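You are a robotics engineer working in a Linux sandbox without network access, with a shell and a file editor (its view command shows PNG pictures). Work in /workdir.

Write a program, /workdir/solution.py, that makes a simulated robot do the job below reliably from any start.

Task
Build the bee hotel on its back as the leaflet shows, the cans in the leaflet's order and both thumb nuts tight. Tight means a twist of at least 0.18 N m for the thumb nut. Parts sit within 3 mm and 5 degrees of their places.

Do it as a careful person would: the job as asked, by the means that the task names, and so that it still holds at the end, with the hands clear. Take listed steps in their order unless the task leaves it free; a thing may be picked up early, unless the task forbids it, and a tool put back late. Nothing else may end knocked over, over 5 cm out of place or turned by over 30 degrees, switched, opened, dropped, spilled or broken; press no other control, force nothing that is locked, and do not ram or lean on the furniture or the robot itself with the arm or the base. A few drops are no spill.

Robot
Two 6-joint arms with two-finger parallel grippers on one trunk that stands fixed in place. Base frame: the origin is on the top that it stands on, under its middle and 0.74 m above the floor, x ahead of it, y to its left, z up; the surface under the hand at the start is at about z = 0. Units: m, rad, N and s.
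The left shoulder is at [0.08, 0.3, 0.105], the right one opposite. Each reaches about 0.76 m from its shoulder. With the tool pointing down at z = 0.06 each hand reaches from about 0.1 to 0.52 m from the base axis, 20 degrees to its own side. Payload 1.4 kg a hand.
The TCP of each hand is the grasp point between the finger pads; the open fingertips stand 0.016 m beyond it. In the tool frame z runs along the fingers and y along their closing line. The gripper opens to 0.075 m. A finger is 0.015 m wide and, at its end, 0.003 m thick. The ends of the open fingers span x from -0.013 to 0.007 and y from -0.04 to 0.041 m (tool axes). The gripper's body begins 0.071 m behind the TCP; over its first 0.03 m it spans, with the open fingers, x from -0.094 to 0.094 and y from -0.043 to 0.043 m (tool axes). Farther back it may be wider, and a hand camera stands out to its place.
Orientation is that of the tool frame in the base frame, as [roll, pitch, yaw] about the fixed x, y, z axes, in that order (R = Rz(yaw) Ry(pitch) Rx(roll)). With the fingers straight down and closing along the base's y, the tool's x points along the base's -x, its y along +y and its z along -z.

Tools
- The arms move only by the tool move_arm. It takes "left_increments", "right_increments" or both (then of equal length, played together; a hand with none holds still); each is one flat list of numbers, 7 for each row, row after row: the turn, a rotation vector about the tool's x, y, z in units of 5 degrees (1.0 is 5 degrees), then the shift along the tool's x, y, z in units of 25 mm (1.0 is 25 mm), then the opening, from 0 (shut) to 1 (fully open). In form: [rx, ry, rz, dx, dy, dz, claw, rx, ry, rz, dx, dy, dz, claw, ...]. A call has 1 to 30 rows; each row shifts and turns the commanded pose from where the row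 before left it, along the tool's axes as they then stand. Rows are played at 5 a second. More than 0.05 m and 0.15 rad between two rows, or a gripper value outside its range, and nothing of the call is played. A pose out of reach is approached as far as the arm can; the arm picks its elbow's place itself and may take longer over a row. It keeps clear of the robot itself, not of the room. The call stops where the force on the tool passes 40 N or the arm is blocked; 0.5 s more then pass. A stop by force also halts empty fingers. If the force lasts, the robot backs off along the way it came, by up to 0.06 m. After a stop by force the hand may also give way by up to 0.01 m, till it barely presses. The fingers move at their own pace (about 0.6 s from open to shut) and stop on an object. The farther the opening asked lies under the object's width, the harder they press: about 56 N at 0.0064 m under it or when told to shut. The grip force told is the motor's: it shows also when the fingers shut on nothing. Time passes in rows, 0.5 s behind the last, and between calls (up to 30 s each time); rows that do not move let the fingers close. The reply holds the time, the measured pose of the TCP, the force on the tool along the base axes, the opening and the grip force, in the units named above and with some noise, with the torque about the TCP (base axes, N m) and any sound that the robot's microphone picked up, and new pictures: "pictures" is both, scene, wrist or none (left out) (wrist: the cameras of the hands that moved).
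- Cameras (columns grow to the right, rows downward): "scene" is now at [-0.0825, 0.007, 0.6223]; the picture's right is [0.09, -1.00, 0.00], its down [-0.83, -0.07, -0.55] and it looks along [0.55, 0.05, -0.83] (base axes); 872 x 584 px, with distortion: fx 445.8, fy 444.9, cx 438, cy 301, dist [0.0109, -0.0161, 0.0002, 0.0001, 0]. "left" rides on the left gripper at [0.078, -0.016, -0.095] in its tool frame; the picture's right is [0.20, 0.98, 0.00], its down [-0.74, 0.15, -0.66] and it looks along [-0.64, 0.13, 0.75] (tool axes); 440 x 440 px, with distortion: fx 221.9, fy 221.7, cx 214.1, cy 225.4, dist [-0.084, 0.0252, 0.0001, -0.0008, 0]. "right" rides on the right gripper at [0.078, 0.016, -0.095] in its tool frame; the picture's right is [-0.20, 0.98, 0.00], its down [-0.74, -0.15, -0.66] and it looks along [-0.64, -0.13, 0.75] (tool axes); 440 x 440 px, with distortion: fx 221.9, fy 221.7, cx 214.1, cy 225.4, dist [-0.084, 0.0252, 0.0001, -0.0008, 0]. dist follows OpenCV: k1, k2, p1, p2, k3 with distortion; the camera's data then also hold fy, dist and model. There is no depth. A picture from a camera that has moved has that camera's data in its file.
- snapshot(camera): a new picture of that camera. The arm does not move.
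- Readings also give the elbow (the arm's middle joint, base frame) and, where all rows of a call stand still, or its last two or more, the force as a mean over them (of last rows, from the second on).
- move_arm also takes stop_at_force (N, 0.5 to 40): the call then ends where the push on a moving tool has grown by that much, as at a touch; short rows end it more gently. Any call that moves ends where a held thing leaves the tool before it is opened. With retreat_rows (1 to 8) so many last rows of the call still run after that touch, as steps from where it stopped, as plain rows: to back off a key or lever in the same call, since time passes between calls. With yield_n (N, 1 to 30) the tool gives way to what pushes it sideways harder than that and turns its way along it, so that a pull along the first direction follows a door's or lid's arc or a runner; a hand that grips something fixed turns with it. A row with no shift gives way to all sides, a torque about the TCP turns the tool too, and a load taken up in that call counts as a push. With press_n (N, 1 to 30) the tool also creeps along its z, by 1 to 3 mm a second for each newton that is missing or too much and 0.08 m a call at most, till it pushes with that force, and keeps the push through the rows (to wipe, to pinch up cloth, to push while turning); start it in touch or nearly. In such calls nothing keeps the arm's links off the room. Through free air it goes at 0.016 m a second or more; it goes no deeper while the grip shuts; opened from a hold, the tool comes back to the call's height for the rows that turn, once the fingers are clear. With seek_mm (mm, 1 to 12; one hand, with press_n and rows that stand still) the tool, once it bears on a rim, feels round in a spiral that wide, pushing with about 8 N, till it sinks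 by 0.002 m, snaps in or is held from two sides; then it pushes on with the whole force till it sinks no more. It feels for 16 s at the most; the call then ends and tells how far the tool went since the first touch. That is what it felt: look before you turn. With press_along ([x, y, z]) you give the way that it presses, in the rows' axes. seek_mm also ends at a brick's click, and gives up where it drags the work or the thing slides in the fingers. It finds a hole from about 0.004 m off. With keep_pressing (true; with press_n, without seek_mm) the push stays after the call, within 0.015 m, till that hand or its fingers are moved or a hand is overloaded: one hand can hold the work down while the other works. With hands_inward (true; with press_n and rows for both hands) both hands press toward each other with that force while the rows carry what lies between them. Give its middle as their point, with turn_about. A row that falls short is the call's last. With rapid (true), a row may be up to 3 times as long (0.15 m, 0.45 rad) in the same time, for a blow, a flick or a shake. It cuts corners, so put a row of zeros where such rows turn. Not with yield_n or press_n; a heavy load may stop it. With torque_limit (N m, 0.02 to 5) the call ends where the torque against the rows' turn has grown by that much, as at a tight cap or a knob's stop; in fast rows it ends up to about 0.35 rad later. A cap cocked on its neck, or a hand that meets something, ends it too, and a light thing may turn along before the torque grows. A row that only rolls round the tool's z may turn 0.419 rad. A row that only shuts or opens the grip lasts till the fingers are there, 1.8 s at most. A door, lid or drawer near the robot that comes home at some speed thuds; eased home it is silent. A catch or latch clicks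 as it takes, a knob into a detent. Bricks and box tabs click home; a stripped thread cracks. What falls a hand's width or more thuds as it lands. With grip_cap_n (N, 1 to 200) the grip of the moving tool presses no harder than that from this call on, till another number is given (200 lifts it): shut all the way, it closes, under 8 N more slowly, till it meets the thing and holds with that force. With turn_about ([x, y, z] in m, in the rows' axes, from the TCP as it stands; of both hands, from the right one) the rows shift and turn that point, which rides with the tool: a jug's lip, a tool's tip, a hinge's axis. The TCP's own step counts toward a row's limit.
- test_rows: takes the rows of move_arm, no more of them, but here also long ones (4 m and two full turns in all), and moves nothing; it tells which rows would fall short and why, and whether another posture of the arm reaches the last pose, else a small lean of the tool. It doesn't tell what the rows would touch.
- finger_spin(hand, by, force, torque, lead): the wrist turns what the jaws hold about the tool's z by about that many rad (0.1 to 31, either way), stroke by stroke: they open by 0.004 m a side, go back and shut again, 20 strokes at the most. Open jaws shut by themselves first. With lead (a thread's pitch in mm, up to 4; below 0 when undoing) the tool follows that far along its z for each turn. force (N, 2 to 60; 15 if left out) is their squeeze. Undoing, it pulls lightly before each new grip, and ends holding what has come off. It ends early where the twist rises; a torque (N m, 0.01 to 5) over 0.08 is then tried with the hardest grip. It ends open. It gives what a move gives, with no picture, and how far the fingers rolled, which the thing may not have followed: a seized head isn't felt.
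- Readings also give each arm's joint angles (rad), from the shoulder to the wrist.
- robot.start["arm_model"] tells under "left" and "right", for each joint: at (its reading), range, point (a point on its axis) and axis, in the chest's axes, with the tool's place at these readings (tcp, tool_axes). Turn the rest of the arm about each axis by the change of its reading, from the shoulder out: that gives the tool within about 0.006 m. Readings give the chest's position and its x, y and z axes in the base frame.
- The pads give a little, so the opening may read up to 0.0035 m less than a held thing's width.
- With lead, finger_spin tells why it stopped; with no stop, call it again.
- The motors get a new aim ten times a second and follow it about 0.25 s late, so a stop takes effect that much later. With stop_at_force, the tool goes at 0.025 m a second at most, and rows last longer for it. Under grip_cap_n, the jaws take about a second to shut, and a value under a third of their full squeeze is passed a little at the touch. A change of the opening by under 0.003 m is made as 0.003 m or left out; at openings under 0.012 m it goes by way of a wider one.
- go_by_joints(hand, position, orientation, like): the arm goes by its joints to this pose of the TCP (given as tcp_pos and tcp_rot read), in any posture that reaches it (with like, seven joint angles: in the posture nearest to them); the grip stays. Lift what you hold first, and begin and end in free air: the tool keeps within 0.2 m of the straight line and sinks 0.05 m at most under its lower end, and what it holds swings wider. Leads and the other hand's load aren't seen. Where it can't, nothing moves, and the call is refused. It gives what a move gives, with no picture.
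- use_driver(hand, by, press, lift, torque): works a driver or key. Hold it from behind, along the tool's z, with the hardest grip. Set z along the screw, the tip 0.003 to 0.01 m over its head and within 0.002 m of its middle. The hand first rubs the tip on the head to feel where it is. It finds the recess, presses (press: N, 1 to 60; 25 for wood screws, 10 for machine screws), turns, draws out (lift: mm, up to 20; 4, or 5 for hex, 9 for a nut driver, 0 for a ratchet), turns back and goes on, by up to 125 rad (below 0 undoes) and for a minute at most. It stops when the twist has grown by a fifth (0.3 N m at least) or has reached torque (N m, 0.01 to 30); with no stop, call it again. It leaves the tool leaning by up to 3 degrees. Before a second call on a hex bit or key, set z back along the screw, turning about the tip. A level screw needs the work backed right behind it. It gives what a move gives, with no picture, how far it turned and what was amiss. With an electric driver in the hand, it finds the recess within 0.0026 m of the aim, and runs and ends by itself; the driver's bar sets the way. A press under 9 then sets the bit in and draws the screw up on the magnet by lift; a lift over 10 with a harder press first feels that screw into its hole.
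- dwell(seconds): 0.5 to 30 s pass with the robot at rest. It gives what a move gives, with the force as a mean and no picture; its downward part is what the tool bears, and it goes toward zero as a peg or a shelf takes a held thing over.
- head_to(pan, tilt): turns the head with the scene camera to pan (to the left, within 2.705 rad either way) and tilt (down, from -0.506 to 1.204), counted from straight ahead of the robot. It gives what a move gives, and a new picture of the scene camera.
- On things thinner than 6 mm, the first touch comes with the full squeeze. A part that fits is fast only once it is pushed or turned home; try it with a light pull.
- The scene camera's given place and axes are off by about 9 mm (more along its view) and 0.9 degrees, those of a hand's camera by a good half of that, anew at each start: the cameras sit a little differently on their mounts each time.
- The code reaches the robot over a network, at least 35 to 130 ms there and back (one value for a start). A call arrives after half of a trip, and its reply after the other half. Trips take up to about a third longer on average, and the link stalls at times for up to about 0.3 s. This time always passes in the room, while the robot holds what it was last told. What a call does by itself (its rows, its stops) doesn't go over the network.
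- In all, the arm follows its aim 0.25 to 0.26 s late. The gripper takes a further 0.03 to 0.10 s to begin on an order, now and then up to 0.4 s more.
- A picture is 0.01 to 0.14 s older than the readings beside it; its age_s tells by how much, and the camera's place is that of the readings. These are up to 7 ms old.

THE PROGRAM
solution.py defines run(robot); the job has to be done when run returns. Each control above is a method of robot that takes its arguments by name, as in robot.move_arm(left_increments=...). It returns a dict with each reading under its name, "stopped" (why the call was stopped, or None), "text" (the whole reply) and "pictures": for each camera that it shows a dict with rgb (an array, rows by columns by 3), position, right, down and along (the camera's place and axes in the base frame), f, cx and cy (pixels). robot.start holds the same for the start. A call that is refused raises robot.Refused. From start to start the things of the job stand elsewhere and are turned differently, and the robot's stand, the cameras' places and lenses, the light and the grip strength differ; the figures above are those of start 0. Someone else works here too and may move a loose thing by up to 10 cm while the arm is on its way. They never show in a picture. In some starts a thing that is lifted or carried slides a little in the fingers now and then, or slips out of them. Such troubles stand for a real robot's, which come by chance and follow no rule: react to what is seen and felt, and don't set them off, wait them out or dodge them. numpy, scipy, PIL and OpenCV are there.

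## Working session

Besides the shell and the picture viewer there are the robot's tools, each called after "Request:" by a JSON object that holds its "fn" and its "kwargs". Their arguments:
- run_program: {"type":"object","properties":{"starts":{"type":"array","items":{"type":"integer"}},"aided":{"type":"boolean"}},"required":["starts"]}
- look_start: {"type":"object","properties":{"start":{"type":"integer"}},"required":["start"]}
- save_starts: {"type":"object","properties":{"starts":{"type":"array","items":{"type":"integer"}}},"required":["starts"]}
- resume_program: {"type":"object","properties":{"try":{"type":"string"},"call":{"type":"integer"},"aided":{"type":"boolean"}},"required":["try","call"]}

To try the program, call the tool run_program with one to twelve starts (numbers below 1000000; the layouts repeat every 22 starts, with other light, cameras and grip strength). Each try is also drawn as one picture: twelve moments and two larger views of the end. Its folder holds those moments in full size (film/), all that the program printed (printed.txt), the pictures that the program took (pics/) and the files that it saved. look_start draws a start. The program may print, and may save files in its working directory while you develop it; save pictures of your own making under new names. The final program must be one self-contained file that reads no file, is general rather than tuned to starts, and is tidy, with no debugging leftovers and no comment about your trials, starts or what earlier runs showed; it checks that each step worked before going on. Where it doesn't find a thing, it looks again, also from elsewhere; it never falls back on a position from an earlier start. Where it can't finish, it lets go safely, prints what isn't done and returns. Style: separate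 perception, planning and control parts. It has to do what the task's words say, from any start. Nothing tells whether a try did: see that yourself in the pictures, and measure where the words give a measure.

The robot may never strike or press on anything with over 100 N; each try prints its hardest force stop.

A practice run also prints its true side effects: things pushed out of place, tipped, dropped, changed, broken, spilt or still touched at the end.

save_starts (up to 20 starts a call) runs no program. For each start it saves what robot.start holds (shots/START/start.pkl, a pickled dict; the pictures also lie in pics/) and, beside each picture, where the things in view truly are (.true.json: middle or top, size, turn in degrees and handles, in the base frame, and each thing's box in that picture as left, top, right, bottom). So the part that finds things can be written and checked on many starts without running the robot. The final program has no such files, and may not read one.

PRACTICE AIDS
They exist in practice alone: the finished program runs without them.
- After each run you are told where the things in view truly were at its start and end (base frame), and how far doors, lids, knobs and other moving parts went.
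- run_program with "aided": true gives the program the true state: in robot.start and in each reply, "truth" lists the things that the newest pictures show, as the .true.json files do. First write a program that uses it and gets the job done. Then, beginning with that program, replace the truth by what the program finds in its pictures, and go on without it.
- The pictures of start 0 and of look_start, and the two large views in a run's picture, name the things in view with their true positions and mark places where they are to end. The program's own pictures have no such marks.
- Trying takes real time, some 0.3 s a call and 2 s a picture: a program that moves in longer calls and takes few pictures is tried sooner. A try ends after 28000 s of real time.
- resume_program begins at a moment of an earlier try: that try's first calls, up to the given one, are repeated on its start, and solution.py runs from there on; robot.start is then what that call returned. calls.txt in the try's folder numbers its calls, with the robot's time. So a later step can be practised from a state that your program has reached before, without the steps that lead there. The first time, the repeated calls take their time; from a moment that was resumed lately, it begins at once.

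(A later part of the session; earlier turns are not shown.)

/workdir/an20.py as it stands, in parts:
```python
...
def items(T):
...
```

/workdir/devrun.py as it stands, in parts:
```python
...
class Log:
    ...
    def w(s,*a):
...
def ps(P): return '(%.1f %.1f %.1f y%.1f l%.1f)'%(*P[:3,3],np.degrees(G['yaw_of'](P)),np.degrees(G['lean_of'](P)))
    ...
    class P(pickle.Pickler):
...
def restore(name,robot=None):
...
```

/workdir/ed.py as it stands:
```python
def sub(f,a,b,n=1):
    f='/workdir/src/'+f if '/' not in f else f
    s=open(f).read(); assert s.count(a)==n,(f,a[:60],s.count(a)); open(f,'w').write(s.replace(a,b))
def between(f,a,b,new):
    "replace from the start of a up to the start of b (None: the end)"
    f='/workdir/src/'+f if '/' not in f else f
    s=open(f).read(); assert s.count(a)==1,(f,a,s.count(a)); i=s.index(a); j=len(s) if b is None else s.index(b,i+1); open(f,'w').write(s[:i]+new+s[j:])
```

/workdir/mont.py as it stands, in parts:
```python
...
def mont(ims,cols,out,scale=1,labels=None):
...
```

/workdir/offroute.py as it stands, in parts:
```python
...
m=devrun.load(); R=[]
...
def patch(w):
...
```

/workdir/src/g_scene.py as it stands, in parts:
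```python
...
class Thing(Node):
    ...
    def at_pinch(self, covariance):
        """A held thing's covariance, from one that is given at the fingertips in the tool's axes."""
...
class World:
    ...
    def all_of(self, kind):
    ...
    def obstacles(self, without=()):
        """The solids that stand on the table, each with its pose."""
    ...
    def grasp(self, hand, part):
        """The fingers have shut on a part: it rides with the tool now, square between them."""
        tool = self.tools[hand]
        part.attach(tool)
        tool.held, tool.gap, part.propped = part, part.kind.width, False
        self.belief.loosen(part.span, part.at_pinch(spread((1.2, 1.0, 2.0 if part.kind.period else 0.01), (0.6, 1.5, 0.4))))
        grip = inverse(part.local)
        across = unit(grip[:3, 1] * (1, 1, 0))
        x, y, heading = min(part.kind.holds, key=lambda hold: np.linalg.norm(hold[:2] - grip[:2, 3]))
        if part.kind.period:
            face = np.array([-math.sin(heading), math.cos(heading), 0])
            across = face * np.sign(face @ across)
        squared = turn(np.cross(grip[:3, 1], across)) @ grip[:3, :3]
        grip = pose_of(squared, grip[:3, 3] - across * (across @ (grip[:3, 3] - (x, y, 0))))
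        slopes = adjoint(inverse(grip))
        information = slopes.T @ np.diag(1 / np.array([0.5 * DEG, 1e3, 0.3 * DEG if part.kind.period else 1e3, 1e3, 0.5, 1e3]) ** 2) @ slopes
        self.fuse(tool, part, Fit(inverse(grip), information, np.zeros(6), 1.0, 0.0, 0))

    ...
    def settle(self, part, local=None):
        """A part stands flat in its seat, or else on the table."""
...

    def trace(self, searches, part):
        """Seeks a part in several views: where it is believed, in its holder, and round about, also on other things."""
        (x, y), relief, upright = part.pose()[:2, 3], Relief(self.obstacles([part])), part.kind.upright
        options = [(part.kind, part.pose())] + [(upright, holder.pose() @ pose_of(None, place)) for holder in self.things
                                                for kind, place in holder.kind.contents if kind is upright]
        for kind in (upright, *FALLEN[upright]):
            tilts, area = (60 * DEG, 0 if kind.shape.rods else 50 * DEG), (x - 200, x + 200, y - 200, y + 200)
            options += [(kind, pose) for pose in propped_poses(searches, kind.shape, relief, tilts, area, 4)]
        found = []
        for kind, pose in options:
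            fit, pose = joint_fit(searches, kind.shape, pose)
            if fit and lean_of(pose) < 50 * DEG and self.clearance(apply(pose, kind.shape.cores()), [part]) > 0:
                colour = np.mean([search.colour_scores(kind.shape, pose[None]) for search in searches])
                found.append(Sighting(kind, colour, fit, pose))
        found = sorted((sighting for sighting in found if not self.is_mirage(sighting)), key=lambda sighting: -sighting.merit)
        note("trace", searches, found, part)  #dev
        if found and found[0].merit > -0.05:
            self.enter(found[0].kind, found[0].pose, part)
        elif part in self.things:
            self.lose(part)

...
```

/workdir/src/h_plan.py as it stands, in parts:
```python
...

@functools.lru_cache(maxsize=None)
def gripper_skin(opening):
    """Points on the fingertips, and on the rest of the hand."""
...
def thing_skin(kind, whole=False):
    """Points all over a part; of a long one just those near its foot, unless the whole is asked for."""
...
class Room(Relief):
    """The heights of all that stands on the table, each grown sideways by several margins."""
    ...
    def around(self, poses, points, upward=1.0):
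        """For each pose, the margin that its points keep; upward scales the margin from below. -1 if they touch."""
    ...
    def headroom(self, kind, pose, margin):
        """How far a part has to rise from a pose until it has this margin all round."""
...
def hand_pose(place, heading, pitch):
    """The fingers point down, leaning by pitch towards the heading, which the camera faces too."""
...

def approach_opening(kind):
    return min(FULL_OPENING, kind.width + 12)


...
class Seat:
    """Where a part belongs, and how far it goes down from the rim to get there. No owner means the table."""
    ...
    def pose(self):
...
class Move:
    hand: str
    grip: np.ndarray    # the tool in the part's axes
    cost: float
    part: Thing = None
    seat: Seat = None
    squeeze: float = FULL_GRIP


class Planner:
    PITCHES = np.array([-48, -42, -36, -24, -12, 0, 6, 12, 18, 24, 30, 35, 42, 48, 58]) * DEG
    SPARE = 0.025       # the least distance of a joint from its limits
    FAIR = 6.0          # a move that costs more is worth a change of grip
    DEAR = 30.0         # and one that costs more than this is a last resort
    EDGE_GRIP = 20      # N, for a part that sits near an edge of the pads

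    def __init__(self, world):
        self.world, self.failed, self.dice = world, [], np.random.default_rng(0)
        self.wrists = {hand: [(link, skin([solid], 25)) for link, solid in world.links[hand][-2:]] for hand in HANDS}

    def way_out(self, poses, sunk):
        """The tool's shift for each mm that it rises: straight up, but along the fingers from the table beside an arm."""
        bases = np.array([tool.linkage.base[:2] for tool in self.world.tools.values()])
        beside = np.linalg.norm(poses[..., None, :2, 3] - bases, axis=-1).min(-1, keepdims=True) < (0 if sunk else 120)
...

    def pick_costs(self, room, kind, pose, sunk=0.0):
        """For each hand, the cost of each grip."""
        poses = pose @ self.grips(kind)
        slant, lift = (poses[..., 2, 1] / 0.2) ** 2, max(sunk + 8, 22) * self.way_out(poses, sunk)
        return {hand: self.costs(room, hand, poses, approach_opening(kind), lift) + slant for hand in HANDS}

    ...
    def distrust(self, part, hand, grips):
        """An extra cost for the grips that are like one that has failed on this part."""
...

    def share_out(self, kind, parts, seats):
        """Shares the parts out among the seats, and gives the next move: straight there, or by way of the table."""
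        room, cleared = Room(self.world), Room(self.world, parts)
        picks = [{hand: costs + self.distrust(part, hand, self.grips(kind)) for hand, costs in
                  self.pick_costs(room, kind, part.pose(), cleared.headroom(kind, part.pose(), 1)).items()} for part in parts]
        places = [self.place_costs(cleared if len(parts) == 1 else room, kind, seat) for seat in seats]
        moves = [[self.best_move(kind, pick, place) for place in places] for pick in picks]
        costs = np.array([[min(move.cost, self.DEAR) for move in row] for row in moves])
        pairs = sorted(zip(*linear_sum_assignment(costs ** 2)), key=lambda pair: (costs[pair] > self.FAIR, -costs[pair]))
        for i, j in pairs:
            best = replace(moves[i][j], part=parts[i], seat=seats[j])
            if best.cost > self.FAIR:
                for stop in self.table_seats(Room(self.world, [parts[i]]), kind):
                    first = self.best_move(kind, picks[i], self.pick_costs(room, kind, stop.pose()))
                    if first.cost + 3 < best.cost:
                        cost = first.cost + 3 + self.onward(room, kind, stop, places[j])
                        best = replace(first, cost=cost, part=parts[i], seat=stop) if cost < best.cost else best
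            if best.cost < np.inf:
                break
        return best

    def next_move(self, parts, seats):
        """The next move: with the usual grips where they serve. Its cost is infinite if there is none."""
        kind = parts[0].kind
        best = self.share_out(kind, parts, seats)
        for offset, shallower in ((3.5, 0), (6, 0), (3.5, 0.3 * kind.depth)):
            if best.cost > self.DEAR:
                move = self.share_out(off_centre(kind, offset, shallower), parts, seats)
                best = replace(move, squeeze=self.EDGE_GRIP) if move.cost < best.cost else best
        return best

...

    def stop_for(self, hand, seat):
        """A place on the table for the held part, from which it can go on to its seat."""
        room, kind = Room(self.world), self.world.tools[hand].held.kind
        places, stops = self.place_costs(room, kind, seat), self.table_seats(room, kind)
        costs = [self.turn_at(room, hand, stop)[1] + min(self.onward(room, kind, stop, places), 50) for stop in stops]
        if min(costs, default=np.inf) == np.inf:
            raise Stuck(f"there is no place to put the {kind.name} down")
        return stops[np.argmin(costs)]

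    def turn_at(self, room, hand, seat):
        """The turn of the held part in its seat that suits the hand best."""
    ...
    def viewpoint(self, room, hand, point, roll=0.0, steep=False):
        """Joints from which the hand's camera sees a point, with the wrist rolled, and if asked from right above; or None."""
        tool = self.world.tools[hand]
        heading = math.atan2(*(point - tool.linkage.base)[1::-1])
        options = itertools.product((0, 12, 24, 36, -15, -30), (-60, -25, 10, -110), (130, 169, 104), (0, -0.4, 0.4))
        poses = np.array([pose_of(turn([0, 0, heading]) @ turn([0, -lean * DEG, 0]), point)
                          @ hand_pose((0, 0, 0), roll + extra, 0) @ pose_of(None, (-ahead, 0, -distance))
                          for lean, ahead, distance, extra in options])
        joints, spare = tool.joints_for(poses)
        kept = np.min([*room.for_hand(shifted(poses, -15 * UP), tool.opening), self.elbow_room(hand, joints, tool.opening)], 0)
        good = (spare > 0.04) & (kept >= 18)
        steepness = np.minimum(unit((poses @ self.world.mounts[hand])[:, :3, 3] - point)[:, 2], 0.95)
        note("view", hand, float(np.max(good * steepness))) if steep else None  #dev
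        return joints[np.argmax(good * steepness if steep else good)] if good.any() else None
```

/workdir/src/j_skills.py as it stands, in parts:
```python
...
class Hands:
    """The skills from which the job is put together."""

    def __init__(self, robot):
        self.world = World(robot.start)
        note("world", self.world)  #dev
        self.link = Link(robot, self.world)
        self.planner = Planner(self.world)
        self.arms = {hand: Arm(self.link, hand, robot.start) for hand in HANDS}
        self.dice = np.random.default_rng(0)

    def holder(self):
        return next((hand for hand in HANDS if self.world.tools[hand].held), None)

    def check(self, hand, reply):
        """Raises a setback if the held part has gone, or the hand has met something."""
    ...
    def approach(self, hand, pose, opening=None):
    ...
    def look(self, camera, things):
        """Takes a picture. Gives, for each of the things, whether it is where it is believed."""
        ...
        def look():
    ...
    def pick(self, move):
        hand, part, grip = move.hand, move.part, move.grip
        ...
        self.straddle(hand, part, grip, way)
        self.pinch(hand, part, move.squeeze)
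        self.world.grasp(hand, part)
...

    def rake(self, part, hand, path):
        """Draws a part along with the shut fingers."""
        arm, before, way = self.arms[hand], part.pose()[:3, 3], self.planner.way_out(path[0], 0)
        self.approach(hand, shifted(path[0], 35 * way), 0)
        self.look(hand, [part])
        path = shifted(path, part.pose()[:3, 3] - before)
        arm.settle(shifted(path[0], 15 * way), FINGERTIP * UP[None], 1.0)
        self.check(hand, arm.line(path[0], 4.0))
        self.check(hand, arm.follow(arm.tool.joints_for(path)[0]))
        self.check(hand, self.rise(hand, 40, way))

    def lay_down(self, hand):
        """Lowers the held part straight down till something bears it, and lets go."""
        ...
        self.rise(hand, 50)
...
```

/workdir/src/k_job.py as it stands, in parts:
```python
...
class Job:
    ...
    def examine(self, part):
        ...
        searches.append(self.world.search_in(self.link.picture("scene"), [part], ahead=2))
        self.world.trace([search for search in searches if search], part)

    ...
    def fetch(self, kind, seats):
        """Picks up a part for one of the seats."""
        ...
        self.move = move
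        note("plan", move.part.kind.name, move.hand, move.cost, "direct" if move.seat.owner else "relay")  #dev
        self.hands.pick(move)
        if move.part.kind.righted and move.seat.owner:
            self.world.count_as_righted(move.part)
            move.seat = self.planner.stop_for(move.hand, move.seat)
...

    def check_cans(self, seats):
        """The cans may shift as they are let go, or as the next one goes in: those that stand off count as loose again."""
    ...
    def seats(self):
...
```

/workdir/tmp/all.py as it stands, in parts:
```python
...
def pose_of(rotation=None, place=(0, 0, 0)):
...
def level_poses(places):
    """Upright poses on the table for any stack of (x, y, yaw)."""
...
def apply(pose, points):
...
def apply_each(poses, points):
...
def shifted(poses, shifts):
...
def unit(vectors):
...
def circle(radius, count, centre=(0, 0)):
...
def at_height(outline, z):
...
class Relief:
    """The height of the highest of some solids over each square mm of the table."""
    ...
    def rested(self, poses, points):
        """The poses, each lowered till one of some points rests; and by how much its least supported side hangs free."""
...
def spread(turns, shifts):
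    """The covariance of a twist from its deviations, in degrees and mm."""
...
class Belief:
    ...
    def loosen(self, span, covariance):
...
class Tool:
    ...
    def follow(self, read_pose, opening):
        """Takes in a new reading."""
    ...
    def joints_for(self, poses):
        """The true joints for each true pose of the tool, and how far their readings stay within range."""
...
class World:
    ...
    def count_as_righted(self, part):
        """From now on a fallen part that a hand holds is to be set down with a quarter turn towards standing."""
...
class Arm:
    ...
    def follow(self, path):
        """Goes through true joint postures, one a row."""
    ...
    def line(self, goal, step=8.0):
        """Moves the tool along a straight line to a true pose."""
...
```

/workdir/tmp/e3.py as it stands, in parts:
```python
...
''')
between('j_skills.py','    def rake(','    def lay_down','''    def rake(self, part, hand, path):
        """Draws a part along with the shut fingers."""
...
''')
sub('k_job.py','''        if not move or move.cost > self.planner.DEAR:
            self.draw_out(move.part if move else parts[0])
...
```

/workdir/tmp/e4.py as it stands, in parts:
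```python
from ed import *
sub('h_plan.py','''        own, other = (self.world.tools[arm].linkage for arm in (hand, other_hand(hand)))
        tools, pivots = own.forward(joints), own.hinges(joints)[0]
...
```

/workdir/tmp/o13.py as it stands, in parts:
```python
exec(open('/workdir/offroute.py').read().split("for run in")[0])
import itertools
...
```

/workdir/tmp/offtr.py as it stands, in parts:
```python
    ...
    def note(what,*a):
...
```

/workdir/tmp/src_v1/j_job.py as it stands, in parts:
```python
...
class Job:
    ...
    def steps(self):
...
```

```bash
cd /workdir; sed -n 1,153p src/a_geometry.py | grep -A7 -E "^def (pose_of|turn|apply_each|apply|shifted)\("; cat offroute.py
```

```text
def turn(vector):
    return cv2.Rodrigues(np.asarray(vector, float))[0]


def turn_vector(matrix):
    return Rotation.from_matrix(matrix).as_rotvec()


def pose_of(rotation=None, place=(0, 0, 0)):
    pose = np.eye(4)
    if rotation is not None:
        pose[:3, :3] = rotation
    pose[:3, 3] = place
    return pose


--
def apply(pose, points):
    return np.asarray(points, float) @ pose[:3, :3].T + pose[:3, 3]


def apply_each(poses, points):
    return points @ np.swapaxes(poses[..., :3, :3], -1, -2) + poses[..., None, :3, 3]


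def shifted(poses, shifts):
    poses = np.array(poses)
    poses[..., :3, 3] += shifts
    return poses


def twisted(pose, twist):
    return pose @ pose_of(turn(twist[:3]), twist[3:])
"offline: plan the whole job with routes from the first checkpoint of runs"
import sys,glob,os,time; sys.path.insert(0,'/workdir'); os.chdir('/workdir/tmp')
import devrun; from devrun import np
m=devrun.load(); R=[]
m.note=lambda what,*a: R.append(a) if what=='route' else None
def patch(w):
    for k,v in dict(lost=[],mirages=[]).items(): w.__dict__.setdefault(k,v)
    for t in w.things:
        for k,v in dict(has_fallen=False,propped=False).items(): t.__dict__.setdefault(k,v)
    for h,t in w.tools.items(): t.__dict__.setdefault('gap',0.0); w.links[h]=m.arm_solids(t.linkage)
def put(tool,j): tool.reading=j-tool.error(j); tool.known=None
for run in sys.argv[1:]:
    cps=sorted(glob.glob('/workdir/runs/%s/cp/*.pkl'%run),key=lambda f:int(os.path.basename(f)[:-4]))
    old=devrun.restore(cps[0]); w=old.world; patch(w); job=object.__new__(m.Job); job.world=w; job.planner=P=m.Planner(w); job.colours=old.colours
    if w.missing(): print(run,'missing'); continue
    out=[]; t0=time.time(); job.lay_out_steps(); worst=0
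    def go(h,j,tag):
        global worst
        t=time.time(); tool=w.tools[h]
        if j is None: out.append(tag+':UNREACH'); return
        try:
            P.route(m.Room(w),h,j); c=R[-1]
            if c[1]>1800: out.append('%s:%.0f/%d'%(tag,c[1],c[2]))
        except m.Setback: out.append(tag+':NOWAY')
        worst=max(worst,time.time()-t); put(tool,j)
    def to(h,pose,tag): go(h,P.reachable(h,pose,P.lowest_point(h)),tag)
    for kind,seats in job.steps:
        for _ in range(20):
            op=[x for x in seats if not x.part]
            if not op: break
            try: mv=P.next_move([p for p in w.all_of(kind) if not p.fitted],op)
            except m.Setback: mv=None
            if mv.cost==np.inf: out.append(kind.name+":FAIL"); break
            if mv.cost>6.5: out.append('%s cost %.0f'%(kind.name,mv.cost))
            h,part=mv.hand,mv.part; tool=w.tools[h]; o=m.other_hand(h)
            if np.abs(P.parked(o)-w.tools[o].joints()).max()>.1: go(o,P.parked(o),'park')
            tool.opening=m.approach_opening(kind); to(h,m.shifted(part.pose()@mv.grip,(kind.depth+25)*m.UP),'pick '+kind.name)
            sunk=m.Room(w,[part]).headroom(kind,part.pose(),1); pose=part.pose()@mv.grip
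            part.parent,part.local,tool.held,tool.gap,tool.opening=tool,m.inverse(mv.grip),part,kind.width,kind.width
            put(tool,P.reachable(h,m.shifted(pose,(sunk+14)*m.UP),P.lowest_point(h)))
            room=m.Room(w); tw,c=P.turn_at(room,h,mv.seat); clear=max(room.headroom(kind,mv.seat.pose(),6),mv.seat.depth)
            if c==np.inf: out.append(kind.name+':noturn')
            seatpose=mv.seat.pose()@tw@mv.grip; to(h,m.shifted(seatpose,(clear+16)*m.UP),'place '+kind.name)
            part.parent,part.local,tool.held,tool.opening=mv.seat.owner,mv.seat.local@tw,None,m.release_opening(kind.width)
            put(tool,P.reachable(h,m.shifted(seatpose,(kind.depth+18)*m.UP),P.lowest_point(h)))
            if mv.seat.owner: mv.seat.part=part; part.fitted=True
    print(run,' | '.join(out),'worst %.1f t%.0f'%(worst,time.time()-t0),flush=True)
```

```bash
cd /workdir; cat > tmp/e1.py <<'EOF'
from ed import *
between('h_plan.py','@functools.lru_cache(maxsize=None)\ndef off_centre','def approach_opening','''def varied(grips, offset, tilt, rise):
    """Grips for tight corners: shifted along the pads, tilted sideways about the pinch, and raised."""
    along, pinch = unit(np.cross(grips[..., :3, 1], UP)), grips[..., :3, 3] + 10 * grips[..., :3, 2]
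    turns, grips = Rotation.from_rotvec(tilt * along.reshape(-1, 3)).as_matrix(), np.array(grips)
    grips[..., :3, :3] = turns.reshape(*along.shape, 3) @ grips[..., :3, :3]
    grips[..., :3, 3] = pinch - 10 * grips[..., :3, 2] + offset * along + rise * UP
    return grips


''')
sub('h_plan.py','[-48, -42, -36, -24,','[-48, -42, -36, -30, -24,')
sub('h_plan.py','''    EDGE_GRIP = 20      # N, for a part that sits near an edge of the pads
''','''    EDGE_GRIP = 20      # N, for a part that sits askew or near an edge of the pads
''')
sub('h_plan.py','''    def pick_costs(self, room, kind, pose, sunk=0.0):
        """For each hand, the cost of each grip."""
        poses = pose @ self.grips(kind)
''','''    def pick_costs(self, room, kind, pose, sunk=0.0, grips=None):
        """For each hand, the cost of each grip."""
        poses = pose @ (self.grips(kind) if grips is None else grips)
''')
sub('h_plan.py','''    def share_out(self, kind, parts, seats):
        """Shares the parts out among the seats, and gives the next move: straight there, or by way of the table."""
        room, cleared = Room(self.world), Room(self.world, parts)
''','''    def share_out(self, parts, seats):
        """Shares the parts out among the seats, and gives the next move: straight there, or by way of the table."""
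        kind, room, cleared = parts[0].kind, Room(self.world), Room(self.world, parts)
''')
between('h_plan.py','    def next_move(self, parts, seats):','    def stop_for(','''    def easiest_pick(self, part, variations):
        """The move that just gets a part off its place at the least cost, with the grips varied in these ways."""
        room, sunk, moves = Room(self.world), Room(self.world, [part]).headroom(part.kind, part.pose(), 1), []
        for offset, tilt, rise in variations:
            grips = varied(self.grips(part.kind), offset, tilt * DEG, rise + abs(tilt) / 12)
            for hand, costs in self.pick_costs(room, part.kind, part.pose(), sunk, grips).items():
                costs = costs + self.distrust(part, hand, grips) + (abs(offset) + abs(tilt) / 8 + rise) ** 2 / 4
                moves.append(Move(hand, grips.reshape(-1, 4, 4)[costs.argmin()], costs.min(), part, None, self.EDGE_GRIP))
        return min(moves, key=lambda move: move.cost)

    def next_move(self, parts, seats):
        """The next move. It has no seat yet if the part needs an unusual grip, and an infinite cost if there is none."""
        best = self.share_out(parts, seats)
        if best.cost > self.DEAR:
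            variations = itertools.product((0, -3, 3, -6, 6), (0, -7, 7, -13, 13), (0, 0.3 * best.part.kind.depth))
            unusual = self.easiest_pick(best.part, variations)
            if unusual.cost + self.FAIR < self.easiest_pick(best.part, [(0, 0, 0)]).cost:
                return unusual
        return best

    def rake_for(self, part):
        """A hand and a path by which its shut fingers draw a part out into the open; None if there is none."""
        room, relief, tips = Room(self.world, [part]), Relief(self.world.obstacles()), gripper_skin(0)[0]
        points, ways = apply(part.pose(), thing_skin(part.kind, True)), at_height(circle(1, 16), 0)
        middle, top = points.mean(0) * (1, 1, 0), points[:, 2].max()
        gains = np.mean([room.around(level_poses(step * ways), points + UP, 0.0) for step in (6, 14, 22, 30, 45)], 0)
        options = [(hand_pose(middle - back * way, heading, pitch * DEG), (back + 25) * way, gain)
                   for way, gain in zip(ways, gains) if gain >= gains.max() - 3
                   for back in np.multiply((0.1, 0.4, 0.7, 1.0), ((middle - points) @ way).max() + 6)
                   for heading in np.arange(24) * TURN_STEP for pitch in (-24, 0, 12, 24, 35)]
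        starts, strokes, gains = map(np.array, zip(*options))
        paths = np.array([shifted(starts @ pose_of(None, -FINGERTIP * UP), share * strokes) for share in np.linspace(0, 1, 9)])
        on_part, beside = (np.array([ground.rested(poses, tips)[0][:, 2, 3] for poses in paths]) for ground in (relief, room))
        paths[..., 2, 3] = np.maximum(np.clip(on_part - 4.5, on_part[0] - 10, on_part[0] - 3), beside + 2.5)
        hooks = np.minimum(top - apply_each(paths[0], FINGERTIP * UP[None])[:, 0, 2], 12)
        merits = hooks + 0.5 * gains + self.dice.normal(size=len(gains))
        costs = np.array([self.costs(room, hand, paths[::2], 0, 25 * UP).max(0) - merits for hand in HANDS])
        hand, best = np.unravel_index(costs.argmin(), costs.shape)
        note("rake", HANDS[hand], paths[0, best], tuple(strokes[best]), costs.min())  #dev
        return (HANDS[hand], paths[:, best]) if costs.min() < np.inf else None

''')
between('j_skills.py','    def rake(self, part, hand, path):','    def lay_down','''    def rake(self, part, hand, path):
        """Draws a part along with the shut fingers."""
        arm, before = self.arms[hand], part.pose()[:3, 3]
        self.approach(hand, shifted(path[0], 35 * UP), 0)
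        self.look(hand, [part])
        path = shifted(path, part.pose()[:3, 3] - before)
        arm.settle(shifted(path[0], 15 * UP), FINGERTIP * UP[None], 1.0)
        self.check(hand, arm.line(path[0], 4.0))
        self.check(hand, arm.follow(arm.tool.joints_for(path)[0]))
        self.check(hand, self.rise(hand, 40))

''')
sub('g_scene.py','''        self.belief.loosen(part.span, part.at_pinch(spread((1.2, 1.0, 2.0 if part.kind.period else 0.01), (0.6, 1.5, 0.4))))
''','''        askew = max(0.0, abs(part.local[1, 2]) / DEG - 4)
        self.belief.loosen(part.span, part.at_pinch(spread((1.2 + askew, 1.0, 2.0 if part.kind.period else 0.01), (0.6, 1.5, 0.4))))
''')
sub('g_scene.py','''        information = slopes.T @ np.diag(1 / np.array([0.5 * DEG, 1e3, 0.3 * DEG if part.kind.period else 1e3, 1e3, 0.5, 1e3]) ** 2) @ slopes
''','''        play = spread((0.5 + askew, 1e4, 0.3 if part.kind.period else 1e4), (1e3, 0.5, 1e3))
        information = slopes.T @ np.linalg.inv(play) @ slopes
''')
sub('g_scene.py','''    def trace(self, searches, part):''','''    def trace(self, searches, part, least_merit):''')
sub('g_scene.py','''found[0].merit > -0.05:''','''found[0].merit > least_merit:''')
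sub('k_job.py','''if search], part)''','''if search], part, min(self.least_merit, -0.05))''')
sub('k_job.py','''        note("plan", move.part.kind.name, move.hand, move.cost, "direct" if move.seat.owner else "relay")  #dev
        self.hands.pick(move)
        if move.part.kind.righted and move.seat.owner:
''','''        note("plan", move.part.kind.name, move.hand, move.cost, "cramped" if not move.seat else "direct" if move.seat.owner else "relay")  #dev
        self.hands.pick(move)
        if not move.seat:
            move.seat = self.planner.stop_for(move.hand, seats[0])
        elif move.part.kind.righted and move.seat.owner:
''')
sub('h_plan.py','(0, 12, 24, 36, -15, -30), (-60','(0, 12, 24, 36, -15, -30, -42), (-60')
EOF
PYTHONPATH=. python3 tmp/e1.py; cat > tmp/o9.py <<'EOF'
exec(open('/workdir/offroute.py').read().split("for run in")[0])
m.note=lambda *a: print(*[devrun.ps(x) if isinstance(x,np.ndarray) and x.shape==(4,4) else np.round(x,1) if not isinstance(x,str) else x for x in a])
run=sys.argv[1]; cps=sorted(glob.glob('/workdir/runs/%s/cp/*.pkl'%run),key=lambda f:int(os.path.basename(f)[:-4]))
old=devrun.restore(cps[-1]); w=old.world; patch(w); P=m.Planner(w); part=[p for p in w.all_of(m.NUT) if not p.fitted][0]; seats=[s for s in old.steps[-1][1] if not s.part]
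for i in range(3):
    t=time.time(); mv=P.next_move([part],seats); p=part.pose()@mv.grip
    print(mv.hand,mv.cost,mv.seat and bool(mv.seat.owner),devrun.ps(mv.grip),'tilt',np.degrees(mv.grip[2,1]),time.time()-t); P.failed.append(mv)
print([P.viewpoint(m.Room(w),h,np.r_[part.pose()[:2,3],70],r) is not None for h in m.HANDS for r in (-.9,0,.9)])
EOF
python3 tmp/o9.py 037_start21;  python3 tmp/o9.py 036_start12; python3 tmp/o9.py 034_start12
```

```text
right 13.215039628252288 None (5.5 -1.9 22.0 y-172.6 l147.5) tilt 12.888746010921489 6.657594680786133
right 20.322559442378434 None (5.5 -1.9 22.0 y-172.6 l147.5) tilt 12.888746010921489 6.622229814529419
right 30.983839163567648 None (5.5 -1.9 22.0 y-172.6 l147.5) tilt 12.888746010921489 6.816602945327759
[True, True, False, False, False, False]
right 18.691550592792645 None (-2.5 0.8 24.4 y133.5 l166.1) tilt 6.982599029145442 6.827334880828857
left 27.001574524587348 None (3.1 0.4 25.1 y-37.4 l147.5) tilt 12.888746010921487 6.643601179122925
right 27.99304889503721 None (-2.9 2.9 23.3 y135.0 l174.0) tilt 0.0 6.602178573608398
[True, True, True, True, True, True]
left inf True (9.5 0.0 18.2 y180.0 l132.0) tilt 0.0 4.367936372756958
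left inf True (9.5 0.0 18.2 y180.0 l132.0) tilt 0.0 4.298922777175903
left inf True (9.5 0.0 18.2 y180.0 l132.0) tilt 0.0 4.174325942993164
[True, True, True, True, True, True]
```

```bash
cd /workdir; cat > tmp/e1.py <<'EOF'
from ed import *
sub('h_plan.py','(0, 12, 24, 36, -15, -30, -42), (-60','(0, 12, 24, 36, -15, -30), (-60')
sub('h_plan.py','''    squeeze: float = FULL_GRIP
''','''    makeshift: bool = False     # whether the grip only serves to get the part to a freer place
''')
sub('h_plan.py','''    EDGE_GRIP = 20      # N, for a part that sits askew or near an edge of the pads
''','')
sub('h_plan.py','''                moves.append(Move(hand, grips.reshape(-1, 4, 4)[costs.argmin()], costs.min(), part, None, self.EDGE_GRIP))
        return min(moves, key=lambda move: move.cost)
''','''                moves.append(Move(hand, grips.reshape(-1, 4, 4)[costs.argmin()], costs.min(), part, Seat(None, part.pose())))
        return min(moves, key=lambda move: move.cost)
''')
sub('h_plan.py','''"""The next move. It has no seat yet if the part needs an unusual grip, and an infinite cost if there is none."""''','''"""The next move: with the usual grips where they serve. Its cost is infinite if there is none."""''')
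sub('h_plan.py','''                return unusual
''','''                return replace(unusual, makeshift=True)
''')
sub('j_skills.py','''self.pinch(hand, part, move.squeeze)''','''self.pinch(hand, part, self.GENTLE_GRIP if move.makeshift else FULL_GRIP)''')
sub('j_skills.py','''    """The skills from which the job is put together."""

''','''    """The skills from which the job is put together."""

    GENTLE_GRIP = 20    # N, for a part that sits askew or near an edge of the pads

''')
between('k_job.py','        note("plan", move.part','    def check_cans','''        note("plan", move.part.kind.name, move.hand, move.cost, "cramped" if move.makeshift else "direct" if move.seat.owner else "relay")  #dev
        self.hands.pick(move)

    def bring(self, kind, seats):
        """Takes a part to its seat, or to a stop on the table if it has to be righted or needs another grip."""
        if not self.hands.holder():
            self.fetch(kind, seats)
        move = self.move
        if move.part.kind.righted and move.seat.owner:
            self.world.count_as_righted(move.part)
            move.seat = self.planner.stop_for(move.hand, move.seat)
        seat, failures = move.seat, sum(failed is move for failed in self.planner.failed)
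        if move.makeshift or failures > 1 or self.planner.turn_at(Room(self.world), move.hand, seat)[1] == np.inf:
            seat = self.planner.stop_for(move.hand, seat if seat.owner else seats[0])
        (Threading if kind.twist and seat.owner else Placing)(self.hands, move.hand, seat).run()

''')
EOF
PYTHONPATH=. python3 tmp/e1.py; python3 mkres.py 037_start21 940 "job.PATIENCE=4; [a.__dict__.setdefault('barred',False) for a in job.hands.arms.values()]; m.Screwing.run=lambda s: setattr(s.seat,'tight',True)"
```

```text
(no output)
```

Request:
{"fn": "resume_program", "kwargs": {"try": "037_start21", "call": 940}}

```text
start 21: the program ran to its end; ended at 1332 s after 64 calls; force stops 0; side effects: none; picture: runs/044_start21/film.png
truly, at the start (base frame, m): bee hotel frame middle [0.378, -0.104, 0.039], turned -95.0 degrees; divider board middle [0.442, 0.124, 0.031], turned -90.0 degrees; divider board middle [0.494, 0.124, 0.031], turned -90.0 degrees; cane block middle [0.353, 0.139, 0.031], turned -97.0 degrees; bamboo cane middle [0.286, -0.326, 0.042], turned -78.0 degrees; bamboo cane middle [0.327, -0.317, 0.042], turned -78.0 degrees; bamboo cane middle [0.295, -0.369, 0.042], turned -78.0 degrees; bamboo cane middle [0.337, -0.36, 0.042], turned -78.0 degrees; bamboo cane middle [0.305, -0.412, 0.042], turned -78.0 degrees; bamboo cane middle [0.346, -0.403, 0.042], turned -78.0 degrees; bamboo cane middle [0.314, -0.455, 0.042], turned -78.0 degrees; bamboo cane middle [0.355, -0.446, 0.042], turned -78.0 degrees; nesting can middle [0.202, 0.1, 0.036], turned -164.0 degrees; nesting can middle [0.264, 0.259, 0.036], turned -7.0 degrees; nesting can middle [0.453, 0.332, 0.036], turned -65.0 degrees; drilled log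 middle [0.138, -0.476, 0.027], turned -133.0 degrees
truly, at the end (base frame, m): bee hotel frame middle [0.378, -0.105, 0.039], turned -95.0 degrees; divider board middle [0.324, -0.099, 0.033], turned -95.0 degrees; cane block middle [0.357, -0.103, 0.041], turned -95.0 degrees; bamboo cane middle [0.368, -0.125, 0.068], turned -51.0 degrees; bamboo cane middle [0.375, -0.042, 0.068], turned -35.0 degrees; bamboo cane middle [0.372, -0.084, 0.068], turned -20.0 degrees; bamboo cane middle [0.365, -0.167, 0.068], turned -34.0 degrees; bamboo cane middle [0.341, -0.123, 0.068], turned -35.0 degrees; bamboo cane middle [0.349, -0.039, 0.068], turned -35.0 degrees; bamboo cane middle [0.346, -0.081, 0.068], turned -20.0 degrees; bamboo cane middle [0.338, -0.165, 0.068], turned -50.0 degrees; nesting can middle [0.298, -0.042, 0.046], turned 176.0 degrees; nesting can middle [0.292, -0.095, 0.046], turned -72.0 degrees; nesting can middle [0.287, -0.152, 0.046], turned -116.0 degrees; drilled log middle [0.424, -0.109, 0.053], turned -116.0 degrees; drilled cork middle [0.418, -0.054, 0.049], turned 63.0 degrees
Trying again: the thumb nut has moved.
[]
calls 1003 clock 1331.5 real 92 cpu 20
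```

```bash
cd /workdir; awk '$1>=941' runs/043_start21/log.txt | cut -c1-200 | grep -v "see scene\|sightings\|route\|head_to" | head -40
```

```text
awk: fatal: cannot open file `runs/043_start21/log.txt' for reading: No such file or directory
```

```bash
cd /workdir; ls -d runs/04*; awk '$1>=941' runs/044_start21/log.txt | cut -c1-170 | grep -v "see scene\|sightings\|route\|head_to" | grep -v "see right \(rack\|stand\|frame\)" | head -48
```

```text
runs/040_start21
runs/041_start21
runs/042_start21
runs/044_start21
 941    0.0 plan thumb nut right 13.15 cramped
 942 1253.5      mv r d [ 10.65  -7.59   3.5   -4.87  -1.77 -24.35] err [ 0.7  -0.35 -1.19  0.79 -0.43 -0.11] bias [-0.2   0.7   0.7  -0.7   0.06 -0.15] F [-0.3, -0.6, 1.
 943 1253.5    see right thumb nut 0.47 s0 n47 [-0.01 0.01 0.00 | -0.0 -0.1 0.1]
 943 1253.5    see right thumb nut 0.51 s0 n46 [0.02 0.08 0.01 | 0.7 -0.2 0.4] loose 1
 943 1253.5    see right thumb nut 0.53 s0 n46 [0.04 0.12 0.01 | 0.8 -0.2 0.5] loose 3
 943 1253.5 pick thumb nut right [False] (112.1 -359.2 0.0 y-0.0 l0.0) pitch 32.45
 944 1253.5   adopt thumb nut (112.8 -359.1 0.0 y-0.0 l0.0) merit 0.01
 944 1253.5 SETBACK the thumb nut has moved
 945 1255.4      mv r d [ 1.09 -3.27 -8.41  7.37  0.6   1.55] err [ 0.59 -0.02 -0.9   0.86 -0.37  0.39] bias [-0.2   0.7   0.7  -0.7   0.06 -0.15] F [-0.8, -0.6, -0.4]
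 945 1255.4 checkpoint
 946 1255.4 plan thumb nut right 20.21 cramped
 947 1262.5      mv r d [ 0.31  3.16  6.21 -5.7  -1.41 -1.19] err [ 0.44 -0.32 -1.09  0.75 -0.32  0.08] bias [-0.2   0.7   0.7  -0.7   0.06 -0.15] F [-0.1, 0.1, 0.6]
 948 1262.5    see right thumb nut 0.63 s0 n47 [-0.00 0.00 -0.00 | 0.2 -0.0 0.1]
 948 1262.5 pick thumb nut right [True] (113.0 -359.1 0.0 y-0.0 l0.0) pitch 32.45
 949 1263.5      mv r d [ 0.22 -0.3   3.94 -4.44 -0.16 -0.07] err [ 0.22 -0.31 -0.68  0.59 -0.09  0.06] bias [-0.17  0.64  0.39 -0.47  0.05 -0.14] F [1.0, -1.0, 0.0]
 949 1263.5     settle 2.32 -2.41
 950 1264.4      mv r d [ 0.23 -0.31 -0.74  0.7  -0.12  0.13] err [-0.03 -0.23 -0.36  0.55 -0.13  0.  ] bias [-0.16  0.59  0.33 -0.29  0.03 -0.13] F [0.4, -0.8, -1.4]
 950 1264.4     settle 0.59 -2.04
 951 1264.4    see right thumb nut 0.55 s0 n46 [-0.01 0.02 0.01 | -0.2 -0.1 0.1]
 951 1264.4    see right thumb nut 0.57 s0 n46 [0.06 0.18 0.01 | -0.3 -0.2 0.7] loose 1
 951 1264.4    see right thumb nut 0.58 s1 n46 [0.12 0.31 0.01 | -0.2 -0.2 1.2] loose 3
 951 1264.4 pick thumb nut right [True] (113.0 -359.1 0.0 y-0.0 l0.0) pitch 32.45
 952 1265.6      mv r d [-0.53  0.23  2.9  -3.08  0.04 -0.25] err [ 0.16 -0.54 -0.37  0.27 -0.05 -0.01] bias [-0.16  0.59  0.33 -0.29  0.03 -0.13] F [-1.3, 0.3, 0.5]
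 952 1265.6 refused it found no way there; nothing moved
 953 1266.4      mv r d [ 0.32 -0.49  0.62 -0.89  0.09 -0.07] err [ 0.11 -0.52 -0.13 -0.07  0.08  0.26] bias [-0.14  0.42  0.3  -0.28  0.04 -0.1 ] F [1.2, -0.4, 1.9]
 953 1266.4     settle 1.65 -0.35
 954 1267.2      mv r d [ 0.2  -0.52 -0.19 -0.07  0.08  0.34] err [ 0.06 -0.24 -0.19  0.09  0.03 -0.15] bias [-0.13  0.38  0.27 -0.26  0.04 -0.11] F [-1.0, 0.9, -1.9]
 954 1267.2     settle 1.01 -0.57
 955 1269.0   call move_arm {'right_increments': 2, 'grip_cap_n': 20} {} [0.0, 1.1, 0.9] [0.0, -0.03, 0.01] 0.0258
 955 1269.0 width 25.80
 956 1270.5      mv r d [ 0.2  -0.46 -3.55  3.99 -0.32  0.17] err [ 0.07 -0.45  0.03  0.68 -0.11  0.26] bias [-0.13  0.38  0.27 -0.26  0.04 -0.11] F [-0.8, 0.0, -1.4]
 957 1270.5    see right thumb nut 0.56 s3 n40 [0.81 -0.15 -0.51 | -1.2 0.5 0.3]
 957 1270.5 held [True] (7.5 -0.1 22.0 y-172.7 l150.1)
 957 1270.5 place thumb nut (170.0 -160.0 0.0 y0.0 l0.0) clear 0.00
 959 1284.1      mv r d [103.63   4.82  -9.55  -3.09  14.57 -15.78] err [ 0.29 -0.58 -0.17  0.42  0.14  0.41] bias [-0.13  0.38  0.27 -0.26  0.04 -0.11] F [1.4, -0.3, 0.5
 960 1284.1    see right thumb nut 0.30 s0 n40 [-0.04 -0.13 -0.01 | 0.0 0.1 -0.0]
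 960 1284.1    see right thumb nut 0.31 s2 n39 [0.02 -1.16 -0.09 | -0.3 -0.3 2.0] loose 1
 960 1284.1    see right thumb nut 0.45 s1 n31 [1.33 -7.34 -1.22 | 1.0 0.0 3.0] loose 3
 961 1285.1      mv r d [ 0.35  0.15  0.4  -1.08  0.04  0.36] err [-0.06 -0.57 -0.2   0.25  0.01 -0.12] bias [-0.13  0.19  0.24 -0.23  0.04 -0.12] F [0.0, -0.3, -0.2]
 961 1285.1     settle 1.09 -2.26
 962 1285.1    see right thumb nut 0.47 s1 n40 [0.30 -0.18 -0.21 | -0.1 0.2 -0.0]
 963 1286.0      mv r d [ 0.23  0.26  0.6  -1.42  0.26  0.06] err [ 0.13 -0.12 -0.4   0.28  0.27  0.06] bias [-0.11  0.17  0.16 -0.19  0.06 -0.1 ] F [-0.1, 0.4, 1.0]
 963 1286.0     settle 1.85 -1.82
 964 1286.8      mv r d [ 0.11 -0.22 -0.45  0.4   0.28  0.07] err [ 0.12 -0.12 -0.13  0.39  0.21  0.09] bias [-0.1   0.15  0.15 -0.12  0.07 -0.09] F [0.9, 0.1, -0.8]
 964 1286.8     settle 0.33 -1.40
 965 1287.7      mv r d [ 0.14  0.75  0.48 -1.02  0.2   0.1 ] err [-0.15  0.63  0.02 -0.45 -0.55  0.1 ] bias [-0.1   0.15  0.15 -0.12  0.07 -0.09] F [-0.6, 1.0, 3.6]
 966 1288.5      mv r d [-0.43  0.99  0.26 -1.04 -0.79  0.11] err [-0.23  0.43  0.53 -1.46 -0.83 -0.2 ] bias [-0.1   0.15  0.15 -0.12  0.07 -0.09] F [-1.8, 1.8, 7.3]
 966 1288.5   down 0.99 0.99
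```

```bash
cd /workdir; cat crop.py | head -20; python3 - <<'EOF'
import cv2
from mont import mont
ims=[]
for n in (943,951,960):
    im=cv2.imread('runs/044_start21/ov/%d_right.jpg'%n); ims.append(im[230:560,280:600])
mont(ims,3,'tmp/a.png',1.3)
EOF
```

```text
"python3 crop.py cols x0 y0 x1 y1 scale files..."
import sys,cv2; from mont import mont
c,x0,y0,x1,y1=map(int,sys.argv[1:6]); fs=sys.argv[7:]
mont([cv2.imread(f)[y0:y1,x0:x1] for f in fs],c,'/workdir/tmp/a.png',float(sys.argv[6]),[f.split('/')[1][4:]+' '+f.split('/')[-1][:-4] for f in fs])
```

View /workdir/tmp/a.png

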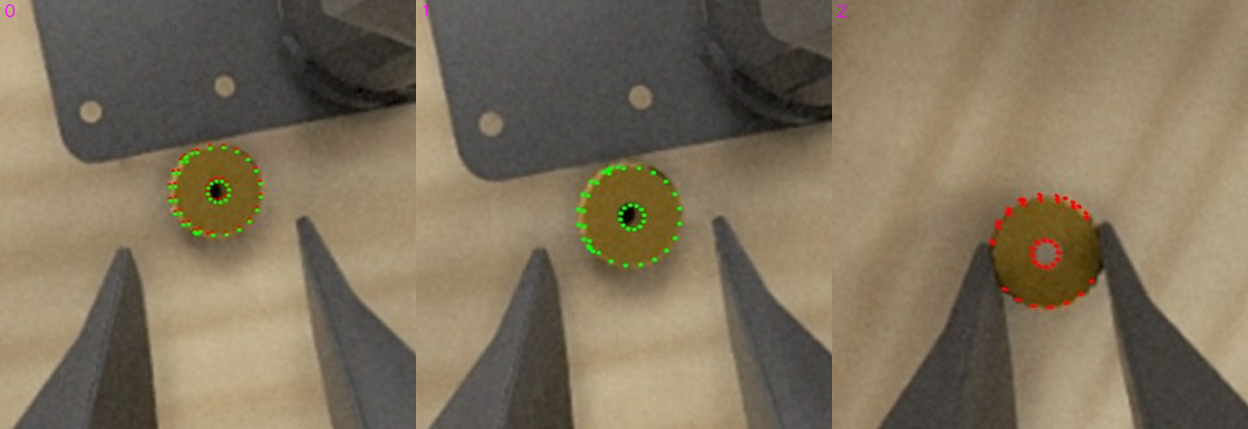

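```bash
cd /workdir; cp -r src bak/src_ctx12b; python3 - <<'EOF'
import glob,os,re
best={}
for r in sorted(glob.glob('runs/0[23]*_start*')):
    s=int(r.split('start')[1]); cps=sorted(int(os.path.basename(f)[:-4]) for f in glob.glob(r+'/cp/*.pkl'))
    if cps and cps[0]<200: best[s%22]=os.path.basename(r)
print(len(best)); l=[best[k] for k in sorted(best)]; open('tmp/layouts.txt','w').write(' '.join(l)); print(l)
EOF
sed -i 's/            room=m.Room(w); tw,c=P.turn_at(room,h,mv.seat)/            if mv.makeshift: mv.seat=P.stop_for(h,op[0]); out.append("makeshift")\n            room=m.Room(w); tw,c=P.turn_at(room,h,mv.seat)/' offroute.py
L=($(cat tmp/layouts.txt)); n=${#L[@]}; (python3 offroute.py ${L[@]:0:$((n/2))} > tmp/or1.txt 2>&1 &  python3 offroute.py ${L[@]:$((n/2))} > tmp/or2.txt 2>&1; wait); cat tmp/or1.txt tmp/or2.txt | cut -c1-250
```

```text
21
['029_start22', '032_start1', '032_start2', '033_start3', '034_start4', '026_start5', '024_start6', '033_start7', '034_start8', '033_start9', '034_start33', '034_start12', '032_start13', '029_start14', '032_start15', '034_start16', '034_start17', '026_start18', '026_start19', '026_start20', '034_start21']
029_start22 red can cost 10 worst 0.3 t13
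032_start1  worst 0.5 t11
032_start2  worst 0.6 t16
033_start3  worst 0.4 t20
034_start4  worst 0.3 t20
026_start5  worst 0.3 t16
024_start6  worst 0.6 t8
033_start7  worst 0.3 t15
034_start8 yellow can cost 9 worst 0.2 t15
033_start9  worst 0.2 t7
034_start33  worst 0.4 t8
034_start12  worst 0.3 t14
032_start13  worst 0.2 t15
029_start14 yellow can cost 20 worst 0.3 t15
032_start15  worst 0.3 t8
034_start16  worst 0.3 t7
034_start17  worst 0.2 t7
026_start18 missing
026_start19  worst 0.2 t15
026_start20  worst 0.4 t8
034_start21 missing
```

```bash
cd /workdir; for r in 029_start22 034_start8 029_start14; do grep -E "plan (red|yellow|blue) can|pick (red|yellow|blue) can" runs/$r/log.txt | cut -c1-130 | awk 'NR%3!=0'; done
```

```text
 390  480.7 plan blue can left 2.71 direct
 393  486.5 pick blue can left [True] (68.7 152.6 -0.2 y0.0 l0.0) pitch 12.00
 417  507.2 plan yellow can left 4.41 direct
 421  516.5 pick yellow can left [True] (213.0 244.5 -0.1 y0.0 l0.0) pitch 12.00
 446  538.0 plan red can left 9.95 relay
 449  548.9 pick red can left [True] (139.1 389.4 0.1 y0.0 l0.0) pitch 12.00
 468  570.6 plan red can right 5.57 direct
 474  591.8 pick red can right [True] (129.6 80.4 -0.0 y-134.9 l0.0) pitch 35.00
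 322  347.5 plan blue can left 3.44 direct
 325  353.8 pick blue can left [True] (334.6 730.6 -0.0 y-0.0 l0.0) pitch 24.00
 354  379.3 plan yellow can left 8.34 direct
 357  394.2 pick yellow can left [True] (122.2 704.2 -0.1 y-0.0 l0.1) pitch 12.00
 385  418.9 plan red can left 4.40 direct
 388  426.4 pick red can left [True] (77.1 490.4 0.1 y-0.0 l0.1) pitch 12.00
 421  456.4 plan blue can left 11.64 direct
 424  464.0 pick blue can left [True, True] (439.9 263.8 8.1 y-63.6 l0.5) pitch 12.00
 457  495.4 plan yellow can left 16.37 direct
 460  506.5 pick yellow can left [True, True] (439.7 320.7 7.3 y-18.6 l1.0) pitch 12.00
 327  350.9 plan blue can left 2.47 direct
 330  356.0 pick blue can left [True] (185.6 386.1 -0.1 y0.0 l0.1) pitch 0.00
 356  380.1 plan yellow can left 12.43 direct
 359  388.0 pick yellow can left [True] (398.4 828.3 -0.2 y-0.0 l0.0) pitch 50.00
 388  416.1 plan red can left 5.42 direct
 391  422.8 pick red can left [True] (278.7 621.5 0.1 y0.0 l0.0) pitch 0.00
```

```bash
cd /workdir; python3 build.py dev; cat solution.py; cat build.py
```

```text
7 lines
import sys; sys.path.insert(0,'/workdir')
import devrun, traceback
def run(robot):
    m=devrun.load()
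    try: m.run(robot)
    except Exception: print(traceback.format_exc(-3,False)[-700:])
    devrun.finish()
"python3 build.py final|dev : writes solution.py"
import sys,glob,re
src=''.join(open(f).read() for f in sorted(glob.glob('/workdir/src/*.py')))
if sys.argv[1]=='final':
    out=''.join(l for l in src.splitlines(True) if not l.rstrip().endswith('#dev'))
    assert 'note(' not in out
else:
    out='''import sys; sys.path.insert(0,'/workdir')
import devrun, traceback
def run(robot):
    m=devrun.load()
    try: m.run(robot)
    except Exception: print(traceback.format_exc(-3,False)[-700:])
    devrun.finish()
'''
open('/workdir/solution.py','w').write(out); print(len(out.splitlines()),'lines')
```

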